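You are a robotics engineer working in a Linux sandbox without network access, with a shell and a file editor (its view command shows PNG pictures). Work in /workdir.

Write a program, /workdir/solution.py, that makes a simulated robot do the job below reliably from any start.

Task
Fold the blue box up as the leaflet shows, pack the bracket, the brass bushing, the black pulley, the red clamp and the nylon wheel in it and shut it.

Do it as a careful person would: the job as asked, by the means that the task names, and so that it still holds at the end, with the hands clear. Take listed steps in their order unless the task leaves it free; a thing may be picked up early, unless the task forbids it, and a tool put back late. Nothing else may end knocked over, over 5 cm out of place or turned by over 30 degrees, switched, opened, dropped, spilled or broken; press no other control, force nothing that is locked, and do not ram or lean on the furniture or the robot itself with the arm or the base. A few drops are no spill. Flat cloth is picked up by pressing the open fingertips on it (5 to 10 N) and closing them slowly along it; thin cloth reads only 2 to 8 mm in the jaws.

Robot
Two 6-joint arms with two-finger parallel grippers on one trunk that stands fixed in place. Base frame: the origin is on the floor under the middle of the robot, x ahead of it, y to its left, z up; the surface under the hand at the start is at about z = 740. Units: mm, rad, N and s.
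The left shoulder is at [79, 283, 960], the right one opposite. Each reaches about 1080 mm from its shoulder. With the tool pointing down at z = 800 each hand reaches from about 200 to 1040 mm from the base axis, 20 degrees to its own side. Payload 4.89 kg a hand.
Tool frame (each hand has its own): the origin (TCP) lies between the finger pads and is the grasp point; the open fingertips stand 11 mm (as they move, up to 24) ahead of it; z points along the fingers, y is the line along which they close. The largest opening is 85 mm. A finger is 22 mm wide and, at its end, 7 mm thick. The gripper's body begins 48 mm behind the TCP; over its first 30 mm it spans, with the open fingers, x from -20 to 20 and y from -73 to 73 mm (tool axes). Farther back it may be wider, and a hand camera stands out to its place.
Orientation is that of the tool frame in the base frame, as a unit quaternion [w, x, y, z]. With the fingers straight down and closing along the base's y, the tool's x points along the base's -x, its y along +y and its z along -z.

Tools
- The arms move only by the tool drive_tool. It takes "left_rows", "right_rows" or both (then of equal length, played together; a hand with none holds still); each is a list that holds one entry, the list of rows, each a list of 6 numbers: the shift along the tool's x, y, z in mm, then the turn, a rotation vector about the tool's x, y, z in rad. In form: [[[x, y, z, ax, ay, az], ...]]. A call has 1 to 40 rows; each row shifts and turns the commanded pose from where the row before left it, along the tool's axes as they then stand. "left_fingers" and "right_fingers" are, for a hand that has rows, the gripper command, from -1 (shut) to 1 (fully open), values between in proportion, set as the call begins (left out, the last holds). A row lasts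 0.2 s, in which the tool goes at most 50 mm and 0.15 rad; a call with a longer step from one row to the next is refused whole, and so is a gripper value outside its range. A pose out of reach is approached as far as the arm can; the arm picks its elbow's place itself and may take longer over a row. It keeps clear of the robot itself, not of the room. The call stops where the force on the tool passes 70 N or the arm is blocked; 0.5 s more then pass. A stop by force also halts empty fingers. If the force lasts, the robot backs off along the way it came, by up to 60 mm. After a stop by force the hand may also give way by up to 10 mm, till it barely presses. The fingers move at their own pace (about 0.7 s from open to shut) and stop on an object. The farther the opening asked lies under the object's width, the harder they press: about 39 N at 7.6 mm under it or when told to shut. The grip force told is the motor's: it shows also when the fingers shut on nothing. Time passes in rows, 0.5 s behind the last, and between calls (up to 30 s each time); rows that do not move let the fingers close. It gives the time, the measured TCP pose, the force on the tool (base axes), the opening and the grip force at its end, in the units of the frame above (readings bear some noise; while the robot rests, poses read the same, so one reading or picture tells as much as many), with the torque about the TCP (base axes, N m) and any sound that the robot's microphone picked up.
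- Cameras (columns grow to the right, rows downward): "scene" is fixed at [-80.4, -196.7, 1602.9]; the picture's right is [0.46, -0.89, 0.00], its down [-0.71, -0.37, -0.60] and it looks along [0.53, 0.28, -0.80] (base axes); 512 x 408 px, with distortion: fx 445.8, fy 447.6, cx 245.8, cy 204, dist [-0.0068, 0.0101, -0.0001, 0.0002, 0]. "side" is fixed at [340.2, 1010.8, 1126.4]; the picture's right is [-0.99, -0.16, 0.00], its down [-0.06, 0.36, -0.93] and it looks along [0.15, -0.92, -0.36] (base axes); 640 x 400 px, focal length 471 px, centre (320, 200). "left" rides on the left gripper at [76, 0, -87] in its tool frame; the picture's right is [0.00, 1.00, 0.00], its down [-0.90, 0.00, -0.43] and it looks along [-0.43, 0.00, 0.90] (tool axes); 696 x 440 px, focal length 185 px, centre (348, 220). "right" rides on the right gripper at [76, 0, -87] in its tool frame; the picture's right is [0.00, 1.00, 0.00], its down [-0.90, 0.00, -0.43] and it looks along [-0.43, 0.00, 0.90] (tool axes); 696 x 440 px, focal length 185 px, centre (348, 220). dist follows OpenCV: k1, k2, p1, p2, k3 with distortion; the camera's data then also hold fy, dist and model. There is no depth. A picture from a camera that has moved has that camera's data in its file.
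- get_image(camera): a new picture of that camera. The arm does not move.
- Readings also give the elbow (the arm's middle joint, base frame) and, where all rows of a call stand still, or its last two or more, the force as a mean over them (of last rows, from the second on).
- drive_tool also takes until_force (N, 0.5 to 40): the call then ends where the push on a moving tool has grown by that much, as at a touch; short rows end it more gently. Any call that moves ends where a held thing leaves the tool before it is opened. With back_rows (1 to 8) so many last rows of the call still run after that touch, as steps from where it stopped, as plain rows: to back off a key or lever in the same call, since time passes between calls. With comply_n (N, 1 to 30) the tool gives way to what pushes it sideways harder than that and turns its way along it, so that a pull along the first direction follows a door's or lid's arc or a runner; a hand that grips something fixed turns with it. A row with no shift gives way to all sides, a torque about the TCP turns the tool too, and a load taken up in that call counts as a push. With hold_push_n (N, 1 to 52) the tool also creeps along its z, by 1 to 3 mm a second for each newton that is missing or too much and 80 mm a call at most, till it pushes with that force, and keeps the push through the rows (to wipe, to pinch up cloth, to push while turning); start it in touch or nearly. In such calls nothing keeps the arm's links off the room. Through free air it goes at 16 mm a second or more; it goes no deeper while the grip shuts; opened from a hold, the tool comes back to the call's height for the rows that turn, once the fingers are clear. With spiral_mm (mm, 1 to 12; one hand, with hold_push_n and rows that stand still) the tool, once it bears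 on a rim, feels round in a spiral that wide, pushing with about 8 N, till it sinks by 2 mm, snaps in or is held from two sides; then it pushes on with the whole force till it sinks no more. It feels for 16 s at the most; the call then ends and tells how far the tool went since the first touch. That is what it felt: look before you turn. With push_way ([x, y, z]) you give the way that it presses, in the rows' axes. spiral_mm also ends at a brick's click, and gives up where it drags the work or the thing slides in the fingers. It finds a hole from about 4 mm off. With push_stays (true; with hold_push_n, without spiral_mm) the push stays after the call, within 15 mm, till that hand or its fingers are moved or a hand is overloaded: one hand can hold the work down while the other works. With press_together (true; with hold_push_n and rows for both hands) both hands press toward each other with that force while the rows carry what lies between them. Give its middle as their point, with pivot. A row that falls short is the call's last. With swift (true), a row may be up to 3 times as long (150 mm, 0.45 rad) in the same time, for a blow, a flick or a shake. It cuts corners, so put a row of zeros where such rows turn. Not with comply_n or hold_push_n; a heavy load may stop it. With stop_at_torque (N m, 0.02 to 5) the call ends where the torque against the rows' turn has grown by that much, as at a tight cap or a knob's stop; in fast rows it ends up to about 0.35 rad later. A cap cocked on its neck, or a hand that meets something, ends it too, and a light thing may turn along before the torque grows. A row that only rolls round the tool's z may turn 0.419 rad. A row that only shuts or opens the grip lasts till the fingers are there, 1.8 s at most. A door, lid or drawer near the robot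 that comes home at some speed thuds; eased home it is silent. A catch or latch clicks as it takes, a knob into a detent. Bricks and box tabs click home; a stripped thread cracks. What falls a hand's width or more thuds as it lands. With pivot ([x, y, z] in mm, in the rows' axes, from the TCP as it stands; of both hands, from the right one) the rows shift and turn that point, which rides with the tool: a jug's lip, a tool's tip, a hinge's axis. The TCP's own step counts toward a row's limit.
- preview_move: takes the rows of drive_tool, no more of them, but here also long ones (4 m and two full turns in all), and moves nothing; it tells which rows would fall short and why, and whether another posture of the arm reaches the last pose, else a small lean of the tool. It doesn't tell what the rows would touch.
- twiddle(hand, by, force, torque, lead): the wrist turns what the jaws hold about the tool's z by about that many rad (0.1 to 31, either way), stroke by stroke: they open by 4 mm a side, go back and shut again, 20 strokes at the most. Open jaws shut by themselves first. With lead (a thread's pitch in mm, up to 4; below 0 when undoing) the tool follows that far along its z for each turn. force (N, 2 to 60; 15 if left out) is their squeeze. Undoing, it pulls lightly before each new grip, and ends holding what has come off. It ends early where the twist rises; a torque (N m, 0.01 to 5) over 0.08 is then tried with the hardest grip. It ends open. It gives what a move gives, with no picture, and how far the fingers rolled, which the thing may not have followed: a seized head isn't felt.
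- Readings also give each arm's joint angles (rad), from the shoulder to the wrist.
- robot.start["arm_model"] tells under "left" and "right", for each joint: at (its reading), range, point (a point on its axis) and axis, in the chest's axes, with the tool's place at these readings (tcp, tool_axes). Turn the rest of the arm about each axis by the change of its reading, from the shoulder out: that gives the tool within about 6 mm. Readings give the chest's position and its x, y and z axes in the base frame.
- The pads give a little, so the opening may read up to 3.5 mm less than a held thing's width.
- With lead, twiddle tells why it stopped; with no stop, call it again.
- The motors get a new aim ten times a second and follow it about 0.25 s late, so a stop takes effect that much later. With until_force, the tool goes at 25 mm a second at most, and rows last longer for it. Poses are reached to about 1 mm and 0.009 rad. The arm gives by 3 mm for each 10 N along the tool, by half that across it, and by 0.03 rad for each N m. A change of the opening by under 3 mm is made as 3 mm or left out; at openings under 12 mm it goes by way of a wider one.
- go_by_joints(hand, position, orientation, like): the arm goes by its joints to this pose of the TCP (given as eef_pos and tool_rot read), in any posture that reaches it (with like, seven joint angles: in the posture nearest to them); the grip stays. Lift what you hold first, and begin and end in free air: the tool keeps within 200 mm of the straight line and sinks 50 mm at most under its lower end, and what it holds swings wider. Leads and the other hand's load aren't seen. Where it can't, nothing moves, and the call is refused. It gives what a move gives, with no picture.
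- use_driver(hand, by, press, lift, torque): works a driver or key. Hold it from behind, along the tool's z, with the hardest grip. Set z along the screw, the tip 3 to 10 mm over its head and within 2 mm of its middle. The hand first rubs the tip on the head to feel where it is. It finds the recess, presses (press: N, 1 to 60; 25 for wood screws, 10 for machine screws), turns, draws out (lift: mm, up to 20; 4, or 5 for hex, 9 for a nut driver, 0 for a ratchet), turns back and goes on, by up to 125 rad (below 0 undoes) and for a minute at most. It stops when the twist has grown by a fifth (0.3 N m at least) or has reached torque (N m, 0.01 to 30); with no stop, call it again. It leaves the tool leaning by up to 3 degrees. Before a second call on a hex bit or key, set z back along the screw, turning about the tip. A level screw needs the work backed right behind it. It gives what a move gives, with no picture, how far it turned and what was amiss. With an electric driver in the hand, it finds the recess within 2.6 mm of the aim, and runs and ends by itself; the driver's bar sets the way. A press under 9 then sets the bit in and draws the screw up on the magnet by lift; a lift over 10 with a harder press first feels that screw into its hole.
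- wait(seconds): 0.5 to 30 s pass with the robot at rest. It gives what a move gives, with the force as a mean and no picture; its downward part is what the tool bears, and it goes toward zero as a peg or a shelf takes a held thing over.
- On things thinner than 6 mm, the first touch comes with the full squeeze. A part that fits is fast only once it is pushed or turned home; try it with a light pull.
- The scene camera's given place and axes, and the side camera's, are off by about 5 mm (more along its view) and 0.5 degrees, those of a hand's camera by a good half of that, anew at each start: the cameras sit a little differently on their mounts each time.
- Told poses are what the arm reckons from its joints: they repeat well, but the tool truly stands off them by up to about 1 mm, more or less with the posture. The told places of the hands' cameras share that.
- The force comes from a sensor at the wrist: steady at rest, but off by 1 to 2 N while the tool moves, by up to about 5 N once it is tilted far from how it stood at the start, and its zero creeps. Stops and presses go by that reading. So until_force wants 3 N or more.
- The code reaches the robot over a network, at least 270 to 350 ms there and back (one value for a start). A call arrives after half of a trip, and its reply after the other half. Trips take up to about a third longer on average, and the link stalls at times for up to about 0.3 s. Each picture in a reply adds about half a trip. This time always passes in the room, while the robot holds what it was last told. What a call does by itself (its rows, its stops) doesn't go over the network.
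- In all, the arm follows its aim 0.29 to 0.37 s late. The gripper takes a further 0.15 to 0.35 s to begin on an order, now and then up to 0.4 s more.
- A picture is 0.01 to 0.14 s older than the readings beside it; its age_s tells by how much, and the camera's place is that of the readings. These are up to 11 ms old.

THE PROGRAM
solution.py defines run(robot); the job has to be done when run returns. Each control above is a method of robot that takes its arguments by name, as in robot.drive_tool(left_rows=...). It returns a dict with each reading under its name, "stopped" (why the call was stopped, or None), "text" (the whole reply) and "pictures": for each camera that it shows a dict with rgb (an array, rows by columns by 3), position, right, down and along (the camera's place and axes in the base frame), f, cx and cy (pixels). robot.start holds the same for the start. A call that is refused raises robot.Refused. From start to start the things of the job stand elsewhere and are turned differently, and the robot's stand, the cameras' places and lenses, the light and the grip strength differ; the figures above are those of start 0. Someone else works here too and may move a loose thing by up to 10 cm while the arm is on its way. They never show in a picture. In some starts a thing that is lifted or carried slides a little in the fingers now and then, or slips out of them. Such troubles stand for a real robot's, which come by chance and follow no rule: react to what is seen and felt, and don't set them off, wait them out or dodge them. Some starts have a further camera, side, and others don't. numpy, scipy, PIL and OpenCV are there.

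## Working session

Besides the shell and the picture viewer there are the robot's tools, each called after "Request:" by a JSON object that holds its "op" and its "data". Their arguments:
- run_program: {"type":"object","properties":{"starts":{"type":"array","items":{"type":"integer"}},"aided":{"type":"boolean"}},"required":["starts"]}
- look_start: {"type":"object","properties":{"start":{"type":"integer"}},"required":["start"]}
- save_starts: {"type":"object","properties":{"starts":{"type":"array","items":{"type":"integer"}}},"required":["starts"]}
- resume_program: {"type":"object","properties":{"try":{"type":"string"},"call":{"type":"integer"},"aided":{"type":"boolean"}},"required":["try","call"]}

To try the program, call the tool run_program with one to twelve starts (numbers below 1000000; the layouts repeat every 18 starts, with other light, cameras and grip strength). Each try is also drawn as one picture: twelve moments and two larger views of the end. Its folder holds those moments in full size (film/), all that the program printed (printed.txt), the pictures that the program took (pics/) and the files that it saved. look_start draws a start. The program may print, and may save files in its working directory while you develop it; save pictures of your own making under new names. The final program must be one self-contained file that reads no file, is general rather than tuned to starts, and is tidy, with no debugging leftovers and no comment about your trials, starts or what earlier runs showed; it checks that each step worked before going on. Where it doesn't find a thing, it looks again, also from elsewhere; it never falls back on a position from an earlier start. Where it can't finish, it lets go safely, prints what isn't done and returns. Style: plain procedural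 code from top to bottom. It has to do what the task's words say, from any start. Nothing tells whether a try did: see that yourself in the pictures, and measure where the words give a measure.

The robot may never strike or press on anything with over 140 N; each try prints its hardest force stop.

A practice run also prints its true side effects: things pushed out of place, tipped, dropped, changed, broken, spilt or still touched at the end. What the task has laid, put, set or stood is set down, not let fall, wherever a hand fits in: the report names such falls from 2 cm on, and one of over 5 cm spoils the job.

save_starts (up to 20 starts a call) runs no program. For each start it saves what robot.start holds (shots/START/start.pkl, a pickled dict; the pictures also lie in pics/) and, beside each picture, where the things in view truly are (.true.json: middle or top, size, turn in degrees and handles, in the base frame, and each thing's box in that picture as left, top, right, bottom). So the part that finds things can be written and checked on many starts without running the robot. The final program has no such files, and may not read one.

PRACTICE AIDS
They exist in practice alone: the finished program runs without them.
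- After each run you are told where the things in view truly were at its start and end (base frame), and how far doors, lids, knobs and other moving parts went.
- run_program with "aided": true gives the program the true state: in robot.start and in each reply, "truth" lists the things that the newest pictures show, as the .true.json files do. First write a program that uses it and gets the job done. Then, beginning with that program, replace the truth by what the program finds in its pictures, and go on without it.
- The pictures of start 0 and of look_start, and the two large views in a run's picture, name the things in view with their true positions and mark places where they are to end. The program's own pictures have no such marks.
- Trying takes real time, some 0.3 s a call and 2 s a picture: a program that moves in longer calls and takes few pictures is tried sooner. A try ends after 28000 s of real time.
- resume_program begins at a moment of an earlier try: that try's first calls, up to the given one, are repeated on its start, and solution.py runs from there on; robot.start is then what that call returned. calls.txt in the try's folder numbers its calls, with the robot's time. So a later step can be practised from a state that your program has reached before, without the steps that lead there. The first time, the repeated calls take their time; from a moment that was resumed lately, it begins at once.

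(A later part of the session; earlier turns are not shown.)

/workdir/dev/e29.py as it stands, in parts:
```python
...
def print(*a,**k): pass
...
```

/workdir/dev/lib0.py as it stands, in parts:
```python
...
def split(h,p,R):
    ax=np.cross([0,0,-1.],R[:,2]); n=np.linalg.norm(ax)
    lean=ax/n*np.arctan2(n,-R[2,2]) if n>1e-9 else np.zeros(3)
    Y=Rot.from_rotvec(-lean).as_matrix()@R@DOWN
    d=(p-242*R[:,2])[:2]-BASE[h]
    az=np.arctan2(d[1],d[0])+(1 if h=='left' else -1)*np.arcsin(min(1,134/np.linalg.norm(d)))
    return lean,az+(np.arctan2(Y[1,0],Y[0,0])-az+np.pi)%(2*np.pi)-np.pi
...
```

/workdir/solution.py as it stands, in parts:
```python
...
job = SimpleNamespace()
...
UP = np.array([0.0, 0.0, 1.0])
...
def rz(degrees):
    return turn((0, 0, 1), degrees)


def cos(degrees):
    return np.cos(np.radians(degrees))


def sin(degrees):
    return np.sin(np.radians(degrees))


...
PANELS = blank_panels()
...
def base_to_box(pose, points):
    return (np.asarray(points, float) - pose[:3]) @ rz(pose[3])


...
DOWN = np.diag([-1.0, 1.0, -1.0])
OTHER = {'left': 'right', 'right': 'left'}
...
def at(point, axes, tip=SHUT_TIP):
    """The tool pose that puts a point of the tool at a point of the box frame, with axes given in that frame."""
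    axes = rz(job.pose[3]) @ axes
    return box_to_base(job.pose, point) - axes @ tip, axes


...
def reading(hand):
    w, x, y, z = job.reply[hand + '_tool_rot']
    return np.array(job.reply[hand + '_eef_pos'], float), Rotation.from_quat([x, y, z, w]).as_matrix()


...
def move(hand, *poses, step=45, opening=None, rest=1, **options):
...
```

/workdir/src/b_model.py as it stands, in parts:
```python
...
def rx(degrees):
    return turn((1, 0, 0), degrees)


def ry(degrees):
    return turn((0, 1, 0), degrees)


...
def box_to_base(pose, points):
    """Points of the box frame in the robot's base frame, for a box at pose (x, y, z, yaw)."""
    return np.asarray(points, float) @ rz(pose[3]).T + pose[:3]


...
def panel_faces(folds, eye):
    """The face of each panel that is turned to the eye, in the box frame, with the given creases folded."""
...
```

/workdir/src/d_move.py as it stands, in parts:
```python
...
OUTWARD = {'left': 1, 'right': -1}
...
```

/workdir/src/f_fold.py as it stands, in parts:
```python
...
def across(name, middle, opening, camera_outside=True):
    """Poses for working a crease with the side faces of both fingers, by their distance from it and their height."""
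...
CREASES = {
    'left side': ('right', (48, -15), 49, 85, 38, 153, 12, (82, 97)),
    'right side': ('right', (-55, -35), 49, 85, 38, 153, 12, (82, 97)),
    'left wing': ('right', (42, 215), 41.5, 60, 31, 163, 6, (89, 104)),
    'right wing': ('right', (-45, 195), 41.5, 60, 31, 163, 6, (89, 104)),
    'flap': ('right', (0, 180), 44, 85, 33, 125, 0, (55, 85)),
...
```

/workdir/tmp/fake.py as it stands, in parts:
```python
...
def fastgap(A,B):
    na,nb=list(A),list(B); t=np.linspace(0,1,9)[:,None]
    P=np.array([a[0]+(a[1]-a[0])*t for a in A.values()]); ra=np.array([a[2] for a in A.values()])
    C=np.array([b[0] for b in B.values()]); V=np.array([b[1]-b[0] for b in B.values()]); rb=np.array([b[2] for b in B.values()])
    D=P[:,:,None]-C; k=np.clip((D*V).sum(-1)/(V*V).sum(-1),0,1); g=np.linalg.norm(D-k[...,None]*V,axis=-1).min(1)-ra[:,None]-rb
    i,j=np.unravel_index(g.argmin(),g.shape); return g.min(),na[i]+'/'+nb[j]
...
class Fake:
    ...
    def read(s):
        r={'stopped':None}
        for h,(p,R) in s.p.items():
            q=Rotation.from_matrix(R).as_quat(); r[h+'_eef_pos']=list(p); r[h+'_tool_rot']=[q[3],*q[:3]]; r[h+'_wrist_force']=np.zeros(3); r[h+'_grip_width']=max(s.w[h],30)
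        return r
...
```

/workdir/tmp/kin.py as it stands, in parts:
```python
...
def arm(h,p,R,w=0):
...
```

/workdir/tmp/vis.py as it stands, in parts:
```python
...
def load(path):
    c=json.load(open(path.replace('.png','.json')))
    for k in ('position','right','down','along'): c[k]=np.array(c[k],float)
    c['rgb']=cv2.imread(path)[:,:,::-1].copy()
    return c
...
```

View /workdir/tmp/leaflet.png

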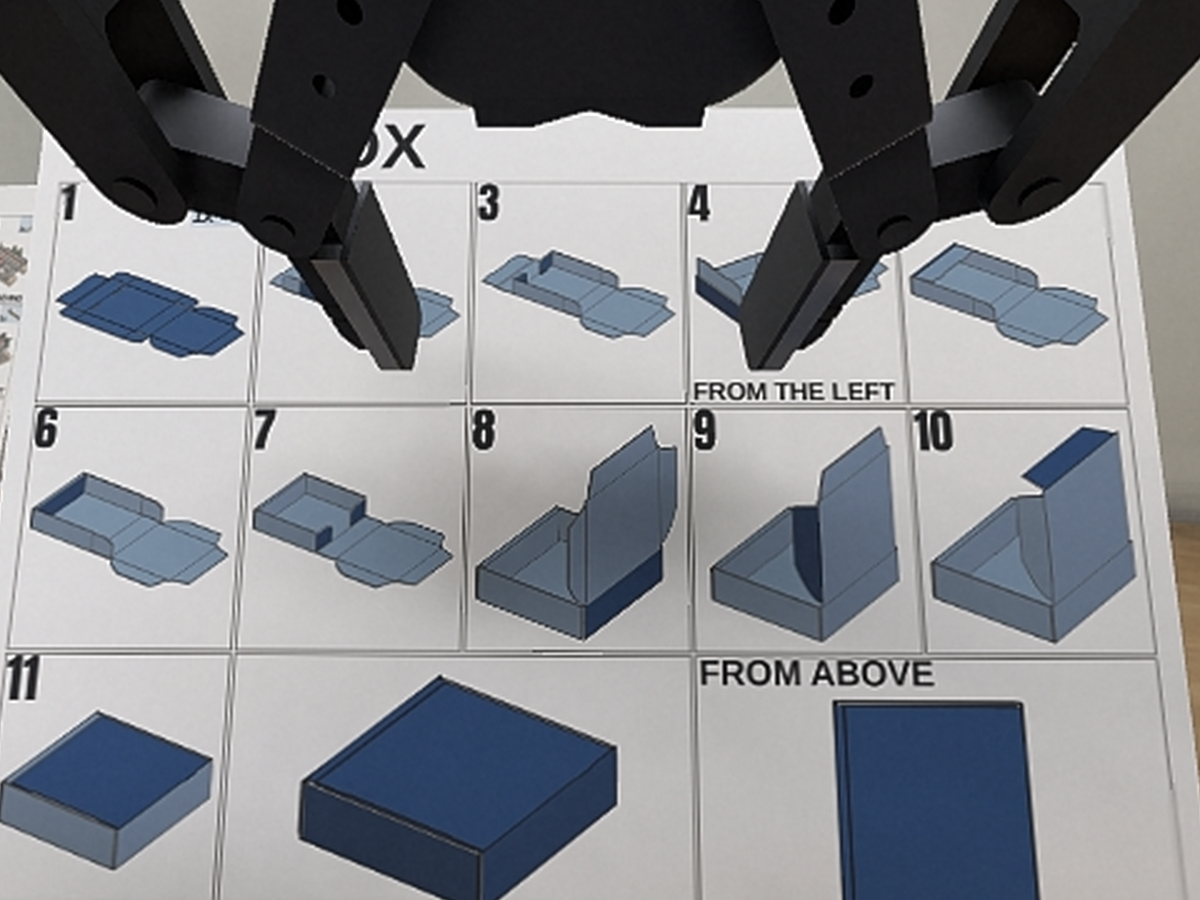

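```bash
cd /workdir; sed -n 330,382p runs/038_start1/log.txt | grep -v "park\|PIC\|rise" | cut -c1-170; grep -n "==" runs/038_start1/log.txt | tail -14 | cut -c1-200; cat tmp/fake.py
```

```text
#303 744s fold_ears>hold>press L [ 0.7 54.2  7.6] F [-1.9  1.7 34.2] w 0.0   
#304 748s fold_ears>swing_ear R [ 125.6 -101.8   77.8] F [0.4 0.  0.1] w 0.0   
#305 750s fold_ears>swing_ear R [ 127.1 -101.3   25.1] F [ 0.4 -0.2  0.3] w 0.0   
#306 754s fold_ears>swing_ear R [ 66.  -56.3  15.3] F [ 0.2 -0.8  0.1] w 0.0   
#308 760s fold_ears>swing_ear R [  62.2 -106.5   79.7] F [ 0.6  0.2 -0.3] w 0.0   
#309 764s fold_ears>swing_ear R [109.7 -40.   79.9] F [ 1.1 -0.3 -0.2] w 0.0   
#311 768s fold_ears>swing_ear R [-126.1 -102.2   80.4] F [0.8 0.2 0.2] w 0.0   
#312 770s fold_ears>swing_ear R [-126.2 -102.2   25.2] F [0.3 0.  0.3] w 0.0   
#313 774s fold_ears>swing_ear R [-65.8 -56.5  15. ] F [ 1.3 -0.9  0. ] w 0.0   
#315 780s fold_ears>swing_ear R [ -60.7 -106.6   79.7] F [ 0.5  0.1 -0.4] w 0.0   
#316 783s fold_ears>swing_ear R [-108.6  -41.1   79.6] F [ 0.3 -0.1 -0.4] w 0.0   
#320 794s fold_ears>inspect>look R [ 56.8  -0.2 203.2] F [ 0.2 -0.2 -0.2] w 84.8   
== inspect right right front ear left front ear [94.0, 99.0] [477.2  -5.4 739.9  12.4] err [-0.8  0.6 -0.6] true rbe=-13 rs=87 rfe=89 lfe=89 ls=86 lbe=-8
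#323 803s lock_front_wall>roll_front_wall>hold L [ 0.5 64.  34.4] F [ 2.9 -0.8 -0.8] w 0.0   
#324 805s lock_front_wall>roll_front_wall>hold>descend L [ 0.7 63.8 12.7] F [ 3.  -1.3 -0.7] w 0.0   
#325 807s lock_front_wall>roll_front_wall>hold>press L [ 1.1 63.8  7.3] F [-4.1  1.7 41.2] w 0.0   
#326 812s lock_front_wall>roll_front_wall>find_table R [  -1.6 -209.9   29.6] F [ 0.6 -0.   0.4] w 84.8   
#327 814s lock_front_wall>roll_front_wall>find_table>descend R [   0.2 -208.9    3.7] F [0.3 0.1 0.6] w 84.8   
#328 816s lock_front_wall>roll_front_wall>find_table>press R [   0.  -208.8   -0. ] F [ 0.7 -0.1  2.7] w 85.2   
#329 819s lock_front_wall>roll_front_wall R [  -0.1 -190.3   34.9] F [ -0.1 -12.    5.6] w 85.6   
#330 821s lock_front_wall>roll_front_wall R [   0.  -205.5    0.1] F [0.2 0.2 0.2] w 84.8   
#331 824s lock_front_wall>roll_front_wall R [  -0.2 -160.9   69.9] F [ 1.9 -3.1  0.5] w 84.8   
#332 826s lock_front_wall>roll_front_wall R [ -0.4 -98.   72.5] F [ 0.6 -1.7  0.6] w 85.2   
#333 830s lock_front_wall>roll_front_wall R [  0.  -69.   54.6] F [ 0.2 -3.5  6.8] w 85.2   
#334 833s lock_front_wall>roll_front_wall R [  0.1 -45.8  24. ] F [0.3 2.2 3.6] w 85.2   
#335 835s lock_front_wall>roll_front_wall>press L [ 2.4 63.9  7.6] F [-3.1  3.5 49. ] w 0.0   
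#336 838s lock_front_wall>roll_front_wall R [ -0.5 -46.7   6.3] F [1.8 3.2 1.5] w 84.8   
#337 840s lock_front_wall>roll_front_wall>press R [ -0.2 -55.1   6.3] F [ 1.5 11.6  1.1] w 85.2   
#338 843s lock_front_wall>roll_front_wall>press R [ -0.4 -63.5   7.6] F [ 1.5 16.1  3.6] w 85.6   
#339 846s lock_front_wall>roll_front_wall>press R [  0.  -71.9   7.7] F [ 1. 26.  1.] w 85.6   
#340 849s lock_front_wall>roll_front_wall R [ -0.  -53.8  96.3] F [ 0.7 -0.6  0.5] w 84.8   
#344 862s lock_front_wall>roll_front_wall>inspect>look R [ 55.4  -0.2 203.3] F [ 0.1 -0.   0.1] w 84.8   
== inspect right front wall [90.0] [479.7  -6.1 739.9  12.3] err [-0.3  0.9  0.3] true rbe=-13 rs=89 rfe=90 fw=90 wt=75 iw=104 lfe=90 ls=89 lbe=-8
#346 866s lock_front_wall R [  0.3 -83.   61.5] F [0.3 0.  0.4] w 0.0   
#347 868s lock_front_wall>press R [  0.3 -82.8  52.4] F [-1.4 -0.5  8.2] w 0.0  click, click 
#348 870s lock_front_wall>press R [  0.2 -81.6  51.3] F [-6.1 -1.4 27.4] w 0.0   
#351 877s lock_front_wall>inspect>look R [ 55.7  -0.5 204.5] F [ 0.1 -0.  -0.2] w 85.2   
== inspect right front wall left side right side [88.0, 90.0, 91.0] [479.4  -5.7 739.9  12.3] err [-0.6  0.3  0.3] true rbe=-13 rs=89 rfe=90 fw=89 wt=88 iw=91 lfe=90 ls=8
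#353 882s fold_ears>hold R [ -1.7 -10.6  33.6] F [-0.9 -0.  -0.9] w 0.0   
#354 884s fold_ears>hold>descend R [  0.6 -10.3  10.6] F [-1.1  0.  -0.5] w 0.0   
372:== inspect right front wall [90.0] [479.7  -6.1 739.9  12.3] err [-0.3  0.9  0.3] true rbe=-13 rs=89 rfe=90 fw=90 wt=75 iw=104 lfe=90 ls=89 lbe=-8
380:== inspect right front wall left side right side [88.0, 90.0, 91.0] [479.4  -5.7 739.9  12.3] err [-0.6  0.3  0.3] true rbe=-13 rs=89 rfe=90 fw=89 wt=88 iw=91 lfe=90 ls=89 lbe=-8
398:== inspect left right back ear left back ear [102.0, 99.0] [481.1  -6.8 739.9  12.3] err [ 0.1  0.2 -0.7] true rbe=93 rs=89 rfe=90 fw=89 wt=88 iw=91 lfe=90 ls=89 lbe=92
415:== inspect left left wing [95.0] [483.   -7.8 739.9  12.1] err [-1.   0.2  0.1] true rbe=93 rs=89 llw=94 rfe=90 fw=89 wt=88 iw=91 lfe=90 ls=89 lbe=92
432:== inspect left right wing [98.0] [483.6  -8.4 739.9  12.1] err [-1.4 -0.4  0.1] true rlw=96 rbe=93 rs=89 llw=94 rfe=90 fw=89 wt=88 iw=91 lfe=90 ls=89 lbe=92
449:== inspect left flap [67.0] [484.3  -7.4 739.9  12. ] err [-1.7  1.6 -0. ] true rlw=96 rbe=93 lf=63 rs=89 llw=94 rfe=90 fw=89 wt=88 iw=91 lfe=90 ls=89 lbe=92
465:== inspect right back wall [39.0] [485.2 -10.5 739.9  12.8] err [-0.8 -0.5 -0.2] true rlw=91 rbe=93 bw=39 lf=63 rs=90 llw=94 rfe=90 fw=89 wt=94 iw=85 lfe=90 ls=89 lbe=92
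472:== take right brass bushing [257. -68.   0.]
487:== take right black pulley [ 284.5 -131.     0. ]
502:== take right nylon wheel [ 445.  -276.5    0. ]
517:== take right red clamp [ 376. -264.    0.]
532:== take right bracket [ 317.  -205.5    0. ]
543:== inspect right [] [485.8 -10.4 739.9  12.7] err [-0.2 -0.4 -0.3] true rlw=91 rbe=93 bw=39 lf=63 rs=90 llw=94 rfe=90 fw=89 wt=94 iw=85 lfe=90 ls=90 lbe=92
569:== lid_angle 92.0 [489.  -18.4 739.9  12.2] err [ 1.  -2.4 -0.8] true rlw=91 rbe=89 l=93 bw=39 lf=86 rs=90 llw=94 rfe=90 fw=89 wt=94 iw=85 lfe=90 ls=90 lbe=89
import sys,pickle,time,glob; sys.path.insert(0,'tmp')
import kin
exec(''.join(open(f).read() for f in sorted(glob.glob('src/*.py'))))
import inspect as I_, traceback
np.set_printoptions(precision=0,suppress=True,linewidth=200)
maps=pickle.load(open('tmp/maps.pkl','rb'))
def fastgap(A,B):
    na,nb=list(A),list(B); t=np.linspace(0,1,9)[:,None]
    P=np.array([a[0]+(a[1]-a[0])*t for a in A.values()]); ra=np.array([a[2] for a in A.values()])
    C=np.array([b[0] for b in B.values()]); V=np.array([b[1]-b[0] for b in B.values()]); rb=np.array([b[2] for b in B.values()])
    D=P[:,:,None]-C; k=np.clip((D*V).sum(-1)/(V*V).sum(-1),0,1); g=np.linalg.norm(D-k[...,None]*V,axis=-1).min(1)-ra[:,None]-rb
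    i,j=np.unravel_index(g.argmin(),g.shape); return g.min(),na[i]+'/'+nb[j]
def leafgap(A,L):
    best=(999,'')
    for n,(a,b,r) in A.items():
        P=a+(b-a)*np.linspace(0,1,7)[:,None]; q=(P-L[0])@L[1]; d=np.linalg.norm(q-np.clip(q,[-210,0,0],[210,300,0]),axis=1).min()-r
        best=min(best,(d,n))
    return best
class Fake:
    Refused=ValueError
    def __init__(s,leaf):
        s.p={h:(np.array([550,300.*OUTWARD[h],1000]),DOWN) for h in OTHER}; s.w={h:85 for h in OTHER}; s.t=0; s.worst={}; s.leaf=leaf; s.caps={h:kin.arm(h,*s.p[h],85)[0] for h in OTHER}
        s.start=s.read(); s.start['arm_model']={h:{'point':[[60,420*OUTWARD[h],0]]} for h in OTHER}
    def read(s):
        r={'stopped':None}
        for h,(p,R) in s.p.items():
            q=Rotation.from_matrix(R).as_quat(); r[h+'_eef_pos']=list(p); r[h+'_tool_rot']=[q[3],*q[:3]]; r[h+'_wrist_force']=np.zeros(3); r[h+'_grip_width']=max(s.w[h],30)
        return r
    def wait(s,seconds): s.t+=seconds
    def note(s,kind,val,txt):
        st=[f.name for f in traceback.extract_stack()]; k=st.index('run'); key=(kind,job.tag)
        if val<s.worst.get(key,(1e9,))[0]: s.worst[key]=(val,txt,'>'.join(n for n in st[k+2:-5] if n not in('move','travel')))
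    def drive_tool(s,**k):
        hs=[h for h in OTHER if h+'_rows' in k]; n=len(k[hs[0]+'_rows'][0]); assert n<=40; s.t+=0.2*n+0.85
        for h in hs:
            if h+'_fingers' in k: s.w[h]=(k[h+'_fingers']+1)*42.5
        for i in range(n):
            for h in hs:
                r=np.array(k[h+'_rows'][0][i]); assert np.linalg.norm(r[:3])<=50 and np.linalg.norm(r[3:])<=0.15,r
                p,R=s.p[h]; p=p+R@r[:3]; R=R@Rotation.from_rotvec(r[3:]).as_matrix()
                if 'hold_push_n' in k and i==0 and (R@k['push_way'])[2]<-0.9: p=p-UP*3
                s.p[h]=p,R; a=kin.arm(h,p,R,s.w[h])
                if a is None: s.note('ik',-1,h+str(p)); continue
                s.caps[h]=a[0]; rad,mid=wrist_place(h,(p,R)); s.note('near',rad-280,h); s.note('far',814-a[1]['D'],h); s.note('q6',175-abs(a[1]['q6']),h)
                d,nm=leafgap(a[0],s.leaf); s.note('leaf',d,h+' '+nm)
            s.note('gap',*fastgap(s.caps['left'],s.caps['right']))
        return s.read()
WANT={'left side':87,'right side':87,'front wall':90,'left wing':93,'right wing':93,'flap':66,'back wall':40,'lid':92}
fold_angle=lambda v,n,a:WANT.get(n,80)
locate_box=lambda *a,**k:None
fit_box=lambda v,p,**k:(p,999)
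def find_part(v,n,r): return job.places[n] if job.tag[:7]!='packing' or job.held is None and np.linalg.norm(job.aim['right'][0][:2]-job.pose[:2])>120 else np.array([*box_to_base(job.pose,(*PARTS[n].slot,0))[:2],0])
def look(hand,*poses): travel(hand,*poses,opening=85,rest=2)
def survey():
    look_round(VIEWPOINTS[0])
    if '2' in sys.argv[1]: look_round(VIEWPOINTS[1])
    p,job.inside,job.room,pl=maps[K]; job.pose=p.copy(); job.places=dict(pl)
def tagged(t,f):
    def g(*a): job.tag=t; f(*a); job.clicks+=0
    return g
STEPS=[(s[0],tagged(s[0],s[1]),*s[2:]) for s in STEPS]
LIM={'ik':0,'near':15,'far':10,'q6':10,'leaf':20,'gap':28}
import json
for K in ([int(a) for a in sys.argv[2:]] or maps):
    T=json.load(open(glob.glob(f'runs/03[56]_start{K}/log.json')[0]))['truth'].get('box leaflet',{'yaw':-90,'centre':[1500,0],'size':[0,193]})
    y=T['yaw']; back=rz(y)@[0,1.,0]; side=rz(y)@[1.,0,0]; u=back*sin(28)+UP*cos(28)
    foot=np.array([*T['centre'][:2],740.])-back*T['size'][1]/2
    job.tag='room'; r=Fake((foot,np.c_[side,u,np.cross(side,u)])); print=lambda *a:None; run(r); del print
    print(K,job.goal[[0,1,3]],'t=%d'%r.t)
    for (kind,tag),v in r.worst.items():
        if v[0]<LIM[kind]: print('    ',kind,tag,'%.0f'%v[0],*v[1:])
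```

```bash
cd /workdir; sed -n 245,329p runs/038_start1/log.txt | grep "==" | cut -c1-200; cat > dev/x4.py <<'EOF'

import pickle
def run(robot):
    job.__dict__.update(pickle.load(open('/workdir/runs/038_start1/job.pkl','rb')))
    job.__dict__.update(robot=robot, reply=robot.start, pose=np.array([482.7, -6.6, 740., 14.3]), folds={'right side': 86}, locked=set())
    job.aim = {hand: reading(hand) for hand in OTHER}
    np.set_printoptions(precision=1, suppress=True)
    name, hand = 'right front ear', 'right'
    axes = rz(90) @ DOWN
    x, y = np.sign(PANELS[name][3][0])
    wall = job.folds[PANELS[name][0]]
    hinge = np.array([x * (91.5 + 15 * cos(wall)), y * 83.5, 0])
    def behind(angle, height=15):
        along, ahead = np.array([-x * sin(angle), y * cos(angle), 0]), np.array([-x * cos(angle), -y * sin(angle), 0])
        thickness = 1.4 + 11 * abs(ahead @ axes[:, 0]) + 6.5 * abs(ahead @ axes[:, 1])
        return at(hinge + 36 * along - ahead * thickness + UP * height, axes)
    for a in np.linspace(-42, 155, 12):
        move(hand, behind(a), rest=0)
        r = job.reply
        print(round(a), base_to_box(job.pose, reading(hand)[0] - 24 * UP), r['right_wrist_force'], 'L', r['left_wrist_force'], r['left_eef_pos'], r['left_grip_width'])
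EOF
cat src/*.py dev/x4.py > solution.py
```

```text
== survey [476.6  -3.  740.   10.9] err [-0.4 -0.  -0.1] true rbe=-13 rs=86 rfe=57 lfe=-8 ls=85 lbe=-8 {'red clamp': array([ 374. , -263.5,    0. ]), 'brass bushing': array([254.5, -66.5,   0. ]), 'bl
== slide_box goal [476.   -8.  741.1  15. ] [476.5  -6.4 739.9  12.1] err [-0.5 -0.4  0.1] true rbe=-13 rs=86 rfe=57 lfe=-8 ls=85 lbe=-8
== slide_box goal [476.   -8.  741.1  15. ] [476.5  -6.7 739.7  12.1] err [-0.5 -0.7  0.1] true rbe=-13 rs=86 rfe=57 lfe=-8 ls=85 lbe=-8
== slide_box goal [476.   -8.  741.1  15. ] [476.8  -6.4 740.   12.1] err [-0.2 -0.4  0.1] true rbe=-13 rs=86 rfe=57 lfe=-8 ls=85 lbe=-8
== slide_box goal [476.   -8.  741.1  15. ] [476.6  -7.1 739.9  12.4] err [-0.4 -0.1 -0.6] true rbe=-13 rs=86 rfe=57 lfe=-8 ls=85 lbe=-8
```

Request:
{"op": "resume_program", "data": {"try": "038_start1", "call": 226}}

```text
start 1: the program ran to its end; ended at 574 s after 12 calls; force stops 1, the hardest at 70 N; side effects: parts box is still touched; parts box right front ear is still touched; picture: runs/047_start1/film.png
truly, at the start (base frame, mm): blue box middle [433.0, 171.0, 741.0], turned 1.0 degrees; bracket middle [318.0, -206.0, 749.0], turned 0.0 degrees; blue box inside top [433.0, 172.0, 743.0], turned 1.0 degrees; brass bushing middle [360.0, -72.0, 750.0], turned 18.0 degrees; black pulley middle [378.0, -138.0, 749.0], turned 129.0 degrees; red clamp middle [445.0, -87.0, 749.0], turned -112.0 degrees; nylon wheel middle [485.0, -194.0, 750.0], turned 177.0 degrees; box leaflet middle [723.0, 253.0, 873.0], turned -78.0 degrees; blue box right side middle [549.0, 173.0, 741.0], turned to 0.0 degrees (shut 90.0, open 0.0); blue box right front ear middle [551.0, 60.0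, 741.0], turned to -0.0 degrees (shut 90.0, open 0.0); blue box front wall middle [435.0, 59.0, 741.0], turned to -0.0 degrees (shut 90.0, open 0.0); blue box right back ear middle [547.0, 283.0, 741.0], turned to 0.0 degrees (shut 90.0, open 0.0); blue box wall top middle [435.0, 32.0, 741.0], turned to -0.0 degrees (shut 90.0, open 0.0); blue box inner wall middle [436.0, 4.0, 741.0], turned to 0.0 degrees (shut 90.0, open 0.0); green work shirt middle [535.0, -544.0, 781.0], its own corners (two of the hem, then the upper outer ends) [[399.0, -500.0, 742.0], [535.0, -526.0, 741.0], [449.0, -620.0, 743.0], [465.0, -465.0, 741.0]], the middle of its top edge [674.0, -553.0, 749.0], 13% lying open; blue box back wall middle [431.0, 282.0, 741.0], turned to -0.0 degrees (shut 90.0, open 0.0)
truly, at the end (base frame, mm): blue box middle [483.0, -7.0, 741.0], turned 14.0 degrees; bracket middle [318.0, -206.0, 749.0], turned 0.0 degrees; blue box inside top [483.0, -6.0, 743.0], turned 14.0 degrees; brass bushing middle [257.0, -68.0, 750.0], turned 24.0 degrees; black pulley middle [285.0, -132.0, 749.0], turned 130.0 degrees; red clamp middle [377.0, -264.0, 749.0], turned 180.0 degrees; nylon wheel middle [447.0, -277.0, 750.0], turned 177.0 degrees; blue box right front ear middle [579.0, -41.0, 767.0], turned to 157.2 degrees (shut 90.0, open 0.0); blue box back wall middle [456.0, 100.0, 742.0], turned to 0.5 degrees (shut 90.0, open 0.0); blue box right side middle [576.0, 16.0, 766.0], turned to 80.8 degrees (shut 90.0, open 0.0); blue box front wall middle [511.0, -115.0, 741.0], turned to -0.0 degrees (shut 90.0, open 0.0); blue box left back ear middle [362.0, 76.0, 765.0], turned to -7.7 degrees (shut 90.0, open 0.0); blue box wall top middle [518.0, -142.0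, 742.0], turned to 0.4 degrees (shut 90.0, open 0.0); blue box left side middle [393.0, -30.0, 766.0], turned to 85.2 degrees (shut 90.0, open 0.0); blue box inner wall middle [524.0, -169.0, 742.0], turned to -0.0 degrees (shut 90.0, open 0.0); blue box lid middle [430.0, 203.0, 742.0], turned to -0.5 degrees (shut 90.0, open 0.0)
truly, parts that move: blue box right side turns from 90 (shut) to 0 (open) degrees: 0 at the start, 0 to 146.4 on the way, 80.8 at the end; blue box right front ear turns from 90 (shut) to 0 (open) degrees: -0 at the start, -27.9 to 157.3 on the way, 157.2 at the end; blue box front wall turns from 90 (shut) to 0 (open) degrees: -0 at the start, -0.1 to 0.1 on the way, -0 at the end; blue box right back ear turns from 90 (shut) to 0 (open) degrees: 0 at the start, -27.9 to 0.4 on the way, -12.9 at the end; blue box wall top turns from 90 (shut) to 0 (open) degrees: -0 at the start, -0 to 0.5 on the way, 0.4 at the end; blue box inner wall turns from 90 (shut) to 0 (open) degrees: 0 at the start, 0 to 0 on the way, -0 at the end; blue box back wall turns from 90 (shut) to 0 (open) degrees: -0 at the start, -0 to 0.5 on the way, 0.5 at the end; blue box left side turns from 90 (shut) to 0 (open) degrees: 0.3 at the start, 0.1 to 143.4 on the way, 85.2 at the end
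-42 [ 126.6 -101.4   14.9] [0.7, -0.5, 0.1] L [-2.0, 0.1, 33.8] [466.5, 58.6, 768.0] 0.0
-24 [ 118.4 -111.8   14.5] [0.6, 0.5, -0.5] L [-1.5, -0.1, 33.3] [466.5, 58.6, 768.0] 0.0
-6 [ 105.9 -118.2   14.5] [0.7, 0.6, -0.1] L [-1.8, -0.1, 33.3] [466.5, 58.6, 768.0] 0.0
12 [  95.6 -120.5   14.7] [1.7, 0.7, -0.4] L [-1.6, -0.1, 33.5] [466.5, 58.6, 768.0] 0.0
30 [  86.3 -121.4   15. ] [2.4, -0.2, 0.2] L [-1.8, 0.4, 33.6] [466.6, 58.6, 768.0] 0.0
48 [  75.9 -118.8   14.1] [2.1, -0.3, -0.5] L [-1.5, 0.1, 33.4] [466.6, 58.5, 768.0] 0.0
65 [  66.7 -111.4   14.6] [0.9, -0.8, -0.4] L [-1.8, 0.0, 33.5] [466.6, 58.5, 768.0] 0.0
83 [  58.8 -100.6   14.3] [1.4, -1.1, 0.1] L [-1.5, -0.2, 33.8] [466.6, 58.5, 768.0] 0.0
101 [ 55.  -90.   14.1] [1.1, -1.4, -0.1] L [-1.4, -0.5, 33.4] [466.6, 58.5, 768.0] 0.0
119 [ 55.2 -78.7  14.7] [0.8, -1.4, -0.1] L [-1.6, 0.1, 33.7] [466.7, 58.5, 768.0] 0.0
137 [ 58.2 -66.4  14.1] [0.1, -1.4, 0.0] L [-0.9, 1.6, 33.7] [466.7, 58.5, 768.0] 0.0
155 [ 66.7 -56.3  14.8] [0.0, -0.9, 0.1] L [-1.0, 1.8, 33.7] [466.7, 58.5, 768.0] 0.0
```

```bash
cd /workdir; cat tmp/kin.py; python tmp/fake.py 1 2>&1 | tail -40
```

```text
import numpy as np
from scipy.spatial.transform import Rotation as Rot
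DOWN=np.diag([-1.,1,-1])
def rx(a): return Rot.from_rotvec([np.radians(a),0,0]).as_matrix()
def ry(a): return Rot.from_rotvec([0,np.radians(a),0]).as_matrix()
def rz(a): return Rot.from_rotvec([0,0,np.radians(a)]).as_matrix()
Z=np.array([0,0,1.])
def arm(h,p,R,w=0):
    s=1 if h=='left' else -1
    B=np.array([60,420.*s,960])
    z=R[:,2]; Wc=p-242*z; d=Wc-B; r=np.hypot(*d[:2])
    if r<140: return None
    az=np.arctan2(d[1],d[0])+s*np.arcsin(134/r)
    e=np.array([np.cos(az),np.sin(az),0]); n=s*np.array([e[1],-e[0],0])
    a=np.cross(n,z)*s; na=np.linalg.norm(a)
    if na<1e-3: return None
    a/=na
    W2=Wc-100*a; W1=W2-127*n
    u,v=(W1-B)@e,(W1-B)[2]; D=np.hypot(u,v)
    if D>425+392-3 or D<60: return None
    t=np.arctan2(v,u)+np.arccos((425**2+D*D-392**2)/(2*425*D))
    E=B+425*(np.cos(t)*e+np.sin(t)*Z)
    caps={'base':(B-200*Z,B+10*Z,65),'sh':(B,B+145*n,62),'upper':(B+138*n,E+138*n,54),'elbow':(E+145*n,E+15*n,58),'fore':(E+7*n,W1,42),
      'w1':(W1-15*n,W2,42),'w2':(W2-15*a,Wc,42),'w3':(Wc-15*z,p-100*z,42),'palm':(p-100*z,p-75*z,38),'cam':(p+R@[40,0,-100],p+R@[76,0,-97],24),
      'k1':(p+R@[0,40+w*.15,-62],p+R@[0,8+w/2,-12],19),'k2':(p+R@[0,-40-w*.15,-62],p+R@[0,-8-w/2,-12],19)}
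    info=dict(az=np.degrees(az),t=np.degrees(t),D=D,u=u,v=v,q5=np.degrees(np.arccos(n@z)),E=E+7*n,q6=np.degrees(np.arctan2(np.cross(-a,R[:,0])@(-z),-a@R[:,0])))
    return caps,info
def segd(a,b,c,d):
    t=np.linspace(0,1,25)[:,None]; P=a+(b-a)*t; v=d-c
    k=np.clip((P-c)@v/(v@v),0,1)[:,None]
    return np.linalg.norm(P-c-k*v,axis=1).min()
def gap(A,B,top=3):
    out=sorted((round(segd(*a[:2],*b[:2])-a[2]-b[2]),i,j) for i,a in A.items() for j,b in B.items())
    return out[:top]
def pose(O,yaw,t,R,pt=(0,0,24)):
    Rw=rz(yaw)@R
    return np.array([*O,740.])+rz(yaw)@np.array(t,float)-Rw@np.array(pt,float),Rw
if __name__=='__main__':
    print(arm('left',np.array([699.5,374.8,979.3]),DOWN)[1], arm('right',np.array([551.5,-218.1,1013.8]),rz(30)@DOWN)[1])
    RH=rx(30)@rz(90)@DOWN; LH=rx(-30)@rz(-90)@DOWN
    def chk(tag,O,yaw,L,Rr,wl=0,wr=0):
        a=arm('left',*pose(O,yaw,*L),wl); b=arm('right',*pose(O,yaw,*Rr),wr); print(tag,gap(a[0],b[0]))
    chk('026 stop',(481,55),2,((2.4,-20,160),rz(-90)@DOWN,(11,0,24)),((0.8,-93,46.5),rx(35)@rz(90)@DOWN))
    chk('023 stop',(480,54),1,((-72,233,115),rz(180)@DOWN,(11,0,19)),((-35,230,7.7),RH),60)
    chk('wing L ok',(480,54),1,((-62,233,20),DOWN,(-11,0,19)),((20,230,7.7),RH),60)
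    chk('wing R',(480,54),1,((-30,230,7.3),LH),((61.9,233,19.6),DOWN,(11,0,19)),0,60)
    chk('wing R2',(480,54),1,((-30,230,7.3),LH),((55,232,7.4),DOWN,(11,0,19)),0,60)
    chk('flap',(480,54),1,((0,267,10),rz(-90)@DOWN,(-11,0,11)),((0,190,7.6),RH),85)
    chk('side L',(433,171),1,((-60,0,20),DOWN,(-11,0,11)),((40,0,7.6),RH),85)
    chk('side R',(433,171),1,((-30,0,7.6),LH),((60,0,20),DOWN,(11,0,11)),0,85)
    chk('raise',(481,55),1,((-89,56,119),rx(40)@rz(90)@DOWN,(0,0,0)),((0,-10,7.6),RH),0,0)
    chk('front',(433,171),1,((0,55,7.6),LH),((0,-34,45),rz(90)@DOWN,(-11,0,11)),0,85)
0 [424. -48.   0.] t=873
     gap locking the front wall 28 palm/w3 lock_front_wall>roll_front_wall
     gap raising the back wall 27 cam/k2 raise_back_wall
2 [504. 192.  -6.] t=813
     gap locking the front wall 28 palm/w3 lock_front_wall>roll_front_wall
     gap raising the back wall 27 cam/k2 raise_back_wall
3 [488. 120.  -9.] t=796
     gap locking the front wall 28 palm/w3 lock_front_wall>roll_front_wall
     gap raising the back wall 27 cam/k2 raise_back_wall
4 [652.  88.  12.] t=831
     gap locking the front wall 28 palm/w3 lock_front_wall>roll_front_wall
     gap raising the back wall 27 cam/k2 raise_back_wall
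6 [524. 184.   0.] t=817
     gap locking the front wall 28 palm/w3 lock_front_wall>roll_front_wall
     gap raising the back wall 27 cam/k2 raise_back_wall
7 [528. 176.   0.] t=797
     gap locking the front wall 28 palm/w3 lock_front_wall>roll_front_wall
     gap raising the back wall 27 cam/k2 raise_back_wall
9 [432.  80. -21.] t=792
     gap locking the front wall 28 palm/w3 lock_front_wall>roll_front_wall
     gap raising the back wall 27 cam/k2 raise_back_wall
11 [492.  32.  -3.] t=771
     gap locking the front wall 28 palm/w3 lock_front_wall>roll_front_wall
     gap raising the back wall 27 cam/k2 raise_back_wall
12 [480. 200. -15.] t=797
     gap locking the front wall 28 palm/w3 lock_front_wall>roll_front_wall
     gap creasing the right wing 27 w2/w3 crease
     gap raising the back wall 27 cam/k2 raise_back_wall
14 [520. 176.  -6.] t=799
     gap locking the front wall 28 palm/w3 lock_front_wall>roll_front_wall
     gap raising the back wall 27 cam/k2 raise_back_wall
16 [484.  72.  -6.] t=834
     gap locking the front wall 28 palm/w3 lock_front_wall>roll_front_wall
     gap raising the back wall 27 cam/k2 raise_back_wall
```

```bash
cd /workdir; cat > tmp/t8.py <<'EOF'
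import sys; sys.argv=['x','1']
src=open('tmp/fake.py').read().split("WANT=")[0]
exec(src)
import json, itertools
goals={0:(424,-48,0),4:(652,88,12),6:(524,184,0),9:(432,80,-21),12:(480,200,-15),1:(476,-8,15)}
job.base={h:np.array([60,420.*OUTWARD[h]]) for h in OTHER}
def cloud(folds,a):
    pts=[]
    for n,f in panel_faces(folds,np.array([0,0,500.])).items():
        if n in('lid','back wall','base') or (n in ('flap','left wing','right wing') and not folds.get(n)): continue
        for s,e in zip(f,np.roll(f,-1,0)): pts+=list(np.linspace(s,e,8))
    pts=np.array(pts); h=np.array([0,86.5,1.4])
    return (pts-h)@rx(-a).T+h
base={k:90 for k in ['left side','right side','left front ear','right front ear','left back ear','right back ear','front wall','wall top','inner wall']}
def cgap(caps,P):
    best=(999,'')
    for n,(a,b,r) in caps.items():
        v=b-a; k=np.clip((P-a)@v/(v@v),0,1)[:,None]; best=min(best,(np.linalg.norm(P-a-k*v,axis=1).min()-r,n))
    return best
for name,extra,xs,ys in [('left wing',{},(20,42,60),(190,215,240)),('right wing',{'left wing':93},(-20,-45,-60),(175,195,215,240)),('flap',{'left wing':93,'right wing':93},(-30,0,30),(170,185,200))]:
    holder, place, length, opening, radius, bend, seconds, _ = CREASES[name]
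    res=[]
    P=cloud({**base,**extra,'back wall':42},42)
    W={}
    for K,g in goals.items():
        job.pose=np.array([g[0],g[1],740.,g[2]])
        spot=across(name,233,opening,camera_outside=not name.startswith('right'))
        W[K]=[kin.arm('left',*p,opening)[0] for p in (spot(radius*cos(bend),10),spot(-10,30),spot(radius*cos(120),27))]
    for x,y,lean,yaw in itertools.product(xs,ys,(15,22,30,38),(0,90,-90,180,45,-45,135)):
        axes=rx(lean)@rz(yaw)@DOWN; tip=np.array([*(-np.sign(axes[2,:2].round(2))*(11,7)),24])
        worst=[(999,'')]*3
        for K,g in goals.items():
            job.pose=np.array([g[0],g[1],740.,g[2]])
            caps,info=kin.arm('right',*at((x,y,2.8),axes,tip),0)
            worst=[min(worst[0],*[fastgap(w,caps) for w in W[K]]),min(worst[1],cgap(caps,box_to_base(job.pose,P))),min(worst[2],(175-abs(info['q6']),''))]
        res.append((min(worst[0][0],worst[1][0]+8,worst[2][0]+15),x,y,lean,yaw,[(round(a),b) for a,b in worst]))
    res.sort(reverse=True); print(name)
    for r in res[:7]: print('  ',round(r[0]),*r[1:])
    for yaw in (0,90,-90):
        r=next(r for r in res if r[4]==yaw); print('   *',round(r[0]),*r[1:])
EOF
python tmp/t8.py
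```

```text
Traceback (most recent call last):
  File "/workdir/tmp/t8.py", line 34, in <module>
    caps,info=kin.arm('right',*at((x,y,2.8),axes,tip),0)
    ^^^^^^^^^
TypeError: cannot unpack non-iterable NoneType object
```

```bash
cd /workdir; sed -i "s/caps,info=kin.arm('right',\*at((x,y,2.8),axes,tip),0)/arm=kin.arm('right',*at((x,y,2.8),axes,tip),0)\n            if arm is None: worst[0]=(-99,'ik%d'%K); continue\n            caps,info=arm/" tmp/t8.py; python tmp/t8.py
```

```text
left wing
   43 60 190 15 45 [(50, 'palm/k1'), (35, 'k2'), (156, '')]
   41 60 190 15 135 [(57, 'w3/w3'), (33, 'cam'), (67, '')]
   38 60 215 15 180 [(46, 'w3/w2'), (40, 'k1'), (23, '')]
   37 60 240 22 135 [(45, 'w3/w3'), (29, 'w1'), (69, '')]
   37 42 190 15 135 [(41, 'w3/w3'), (29, 'cam'), (67, '')]
   37 60 190 15 -90 [(48, 'palm/k2'), (44, 'w1'), (22, '')]
   35 60 240 22 180 [(49, 'w3/w3'), (27, 'w1'), (23, '')]
   * 21 60 190 22 0 [(25, 'k2/cam'), (13, 'k2'), (112, '')]
   * 35 60 240 22 90 [(35, 'palm/k1'), (29, 'w1'), (113, '')]
   * 37 60 190 15 -90 [(48, 'palm/k2'), (44, 'w1'), (22, '')]
right wing
   14 -45 175 22 0 [(14, 'w2/w3'), (6, 'k2'), (105, '')]
   14 -45 175 22 180 [(14, 'w2/w3'), (6, 'k1'), (22, '')]
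   12 -60 175 22 0 [(17, 'w2/w3'), (4, 'k2'), (104, '')]
   12 -60 175 22 180 [(17, 'w2/w3'), (4, 'k1'), (23, '')]
   12 -20 175 22 180 [(12, 'cam/k2'), (16, 'w2'), (21, '')]
   12 -20 175 22 0 [(12, 'cam/k1'), (16, 'w2'), (107, '')]
   10 -60 175 22 45 [(11, 'w2/w3'), (2, 'k1'), (149, '')]
   * 14 -45 175 22 0 [(14, 'w2/w3'), (6, 'k2'), (105, '')]
   * 10 -20 175 22 90 [(10, 'w2/w3'), (17, 'w2'), (112, '')]
   * 9 -45 175 30 -90 [(15, 'cam/cam'), (1, 'w2'), (15, '')]
flap
   49 0 170 15 90 [(55, 'w2/w3'), (41, 'w2'), (112, '')]
   43 0 185 15 90 [(43, 'w3/palm'), (42, 'w1'), (113, '')]
   40 0 170 15 0 [(40, 'w3/k1'), (33, 'k2'), (108, '')]
   39 0 170 15 135 [(49, 'w3/k2'), (31, 'k1'), (67, '')]
   39 0 170 15 -45 [(39, 'w3/cam'), (31, 'k2'), (63, '')]
   39 0 170 15 45 [(49, 'w3/k1'), (31, 'k2'), (153, '')]
   37 0 170 15 180 [(40, 'w3/k2'), (33, 'k1'), (22, '')]
   * 40 0 170 15 0 [(40, 'w3/k1'), (33, 'k2'), (108, '')]
   * 49 0 170 15 90 [(55, 'w2/w3'), (41, 'w2'), (112, '')]
   * 25 30 170 22 -90 [(25, 'w3/cam'), (19, 'w2'), (20, '')]
```

```bash
cd /workdir; cat > tmp/t9.py <<'EOF'
exec(open('tmp/t8.py').read().split("for name,extra")[0])
goals.update({2:(504,192,-6),14:(520,176,-6)})
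for name,extra,xs,ys in [('left wing',{},(20,42,60),(250,270)),('right wing',{'left wing':93},(-20,-45,-60),(250,270))]:
  for mid in (233,225):
    holder, place, length, opening, radius, bend, seconds, _ = CREASES[name]
    res=[]
    P=cloud({**base,**extra,'back wall':42},42)
    W={}; far={}
    for K,g in goals.items():
        job.pose=np.array([g[0],g[1],740.,g[2]])
        spot=across(name,mid,opening,camera_outside=not name.startswith('right'))
        A=[kin.arm('right',*p,opening) for p in (spot(radius*cos(bend),10),spot(-10,30),spot(radius*cos(120),27),spot(47,0),spot(47,160))]
        far[K]=[a and round(814-a[1]['D']) for a in A[3:]], min(round(cgap(a[0],box_to_base(job.pose,P))[0]) for a in A if a), min(round(175-abs(a[1]['q6'])) for a in A if a)
        W[K]=[a[0] for a in A if a]
    print(name,mid,far)
    for x,y,lean,yaw in itertools.product(xs,ys,(-22,-30,-38),(-90,)):
        axes=rx(lean)@rz(yaw)@DOWN; tip=np.array([*(-np.sign(axes[2,:2].round(2))*(11,7)),24])
        worst=[(999,'')]*3
        for K,g in goals.items():
            job.pose=np.array([g[0],g[1],740.,g[2]])
            arm=kin.arm('left',*at((x,y,2.8),axes,tip),0)
            if arm is None: worst[0]=(-99,'ik%d'%K); continue
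            caps,info=arm
            worst=[min(worst[0],*[fastgap(w,caps) for w in W[K]],(999,'')),min(worst[1],cgap(caps,box_to_base(job.pose,P))),min(worst[2],(175-abs(info['q6']),''))]
        res.append((min(worst[0][0],worst[1][0]+8,worst[2][0]+15),x,y,lean,yaw,[(round(a),b) for a,b in worst]))
    res.sort(reverse=True)
    for r in res[:5]: print('  ',round(r[0]),*r[1:])
EOF
python tmp/t9.py
```

```text
Traceback (most recent call last):
  File "/workdir/tmp/t9.py", line 13, in <module>
    far[K]=[a and round(814-a[1]['D']) for a in A[3:]], min(round(cgap(a[0],box_to_base(job.pose,P))[0]) for a in A if a), min(round(175-abs(a[1]['q6'])) for a in A if a)
                                                        ~~~^^^^^^^^^^^^^^^^^^^^^^^^^^^^^^^^^^^^^^^^^^^^^^^^^^^^^^^^^^^^^^
ValueError: min() iterable argument is empty
```

```bash
cd /workdir; cat > tmp/t9.py <<'EOF'
exec(open('tmp/t8.py').read().split("for name,extra")[0])
for name,extra,xs,ys,azs in [('left wing',{},(45,60),(190,215,240),(90,105,120)),('right wing',{'left wing':93},(-10,-25,-45),(175,195,215),(90,60,45,30,15)),('flap',{'left wing':93,'right wing':93},(0,),(170,180,190),(90,60,45,30))]:
    holder, place, length, opening, radius, bend, seconds, _ = CREASES[name]
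    res=[]
    P=cloud({**base,**extra,'back wall':40},40)
    W={}
    for K,g in goals.items():
        job.pose=np.array([g[0],g[1],740.,g[2]])
        spot=across(name,233,opening,camera_outside=not name.startswith('right'))
        W[K]=[kin.arm('left',*p,opening)[0] for p in (spot(radius*cos(bend),10),spot(-10,30),spot(radius*cos(120),27),spot(47,0),spot(25,120))]
    for x,y,lean,az in itertools.product(xs,ys,(10,15,22,30),azs):
        axes=rz(az)@ry(-lean)@DOWN; tip=np.array([11,0,24])
        worst=[(999,'')]*4
        for K,g in goals.items():
            job.pose=np.array([g[0],g[1],740.,g[2]])
            arm=kin.arm('right',*at((x,y,2.8),axes,tip),0)
            if arm is None: worst[0]=(-99,'ik%d'%K); continue
            caps,info=arm
            worst=[min(worst[0],*[fastgap(w,caps) for w in W[K]]),min(worst[1],cgap(caps,box_to_base(job.pose,P))),min(worst[2],(175-abs(info['q6']),'')),min(worst[3],(814-info['D'],''))]
        res.append((min(worst[0][0],worst[1][0]+8,worst[2][0]+15,worst[3][0]+30),x,y,lean,az,[(round(a),b) for a,b in worst]))
    res.sort(reverse=True); print(name)
    for r in res[:9]: print('  ',round(r[0]),*r[1:])
EOF
python tmp/t9.py
```

```text
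left wing
   36 45 190 15 90 [(36, 'palm/k1'), (33, 'cam'), (112, ''), (27, '')]
   33 45 190 10 105 [(39, 'k2/k1'), (29, 'cam'), (97, ''), (3, '')]
   33 45 190 22 90 [(38, 'k2/k1'), (25, 'w2'), (110, ''), (51, '')]
   32 45 190 10 90 [(32, 'palm/k1'), (41, 'cam'), (113, ''), (9, '')]
   31 60 240 22 90 [(35, 'palm/k1'), (30, 'cam'), (113, ''), (1, '')]
   31 60 215 22 90 [(42, 'palm/k1'), (23, 'cam'), (112, ''), (22, '')]
   30 60 190 15 90 [(48, 'palm/k1'), (22, 'cam'), (111, ''), (19, '')]
   30 60 190 10 90 [(44, 'w3/w2'), (31, 'cam'), (112, ''), (0, '')]
   29 45 215 22 90 [(29, 'palm/k1'), (27, 'cam'), (112, ''), (31, '')]
right wing
   17 -25 195 30 15 [(19, 'cam/palm'), (9, 'w1'), (115, ''), (44, '')]
   17 -45 175 22 15 [(17, 'w2/w3'), (9, 'k1'), (115, ''), (55, '')]
   14 -45 175 22 30 [(17, 'w2/w3'), (6, 'k1'), (131, ''), (74, '')]
   13 -45 175 22 45 [(16, 'w2/w3'), (5, 'k1'), (147, ''), (88, '')]
   12 -25 175 30 15 [(32, 'cam/palm'), (4, 'w1'), (116, ''), (64, '')]
   12 -10 175 30 15 [(21, 'w2/w3'), (4, 'w1'), (117, ''), (62, '')]
   12 -10 175 22 90 [(12, 'k2/k2'), (21, 'w2'), (111, ''), (92, '')]
   11 -45 195 30 15 [(34, 'cam/palm'), (3, 'k1'), (114, ''), (46, '')]
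   10 -45 215 30 15 [(26, 'cam/palm'), (2, 'k1'), (113, ''), (26, '')]
flap
   52 0 170 15 90 [(55, 'w2/w3'), (44, 'k2'), (112, ''), (66, '')]
   47 0 180 15 90 [(47, 'w1/w3'), (45, 'k1'), (113, ''), (57, '')]
   38 0 170 10 90 [(38, 'w1/w3'), (46, 'k2'), (113, ''), (45, '')]
   38 0 190 15 90 [(38, 'w3/palm'), (44, 'k2'), (113, ''), (47, '')]
   34 0 170 15 60 [(34, 'w2/w3'), (29, 'cam'), (143, ''), (66, '')]
   31 0 190 22 90 [(50, 'w3/palm'), (23, 'w2'), (112, ''), (74, '')]
   30 0 180 10 90 [(30, 'w2/w3'), (44, 'k1'), (114, ''), (36, '')]
   30 0 190 22 60 [(33, 'w2/w3'), (22, 'cam'), (145, ''), (73, '')]
   29 0 180 22 90 [(60, 'w3/palm'), (21, 'w2'), (111, ''), (84, '')]
```

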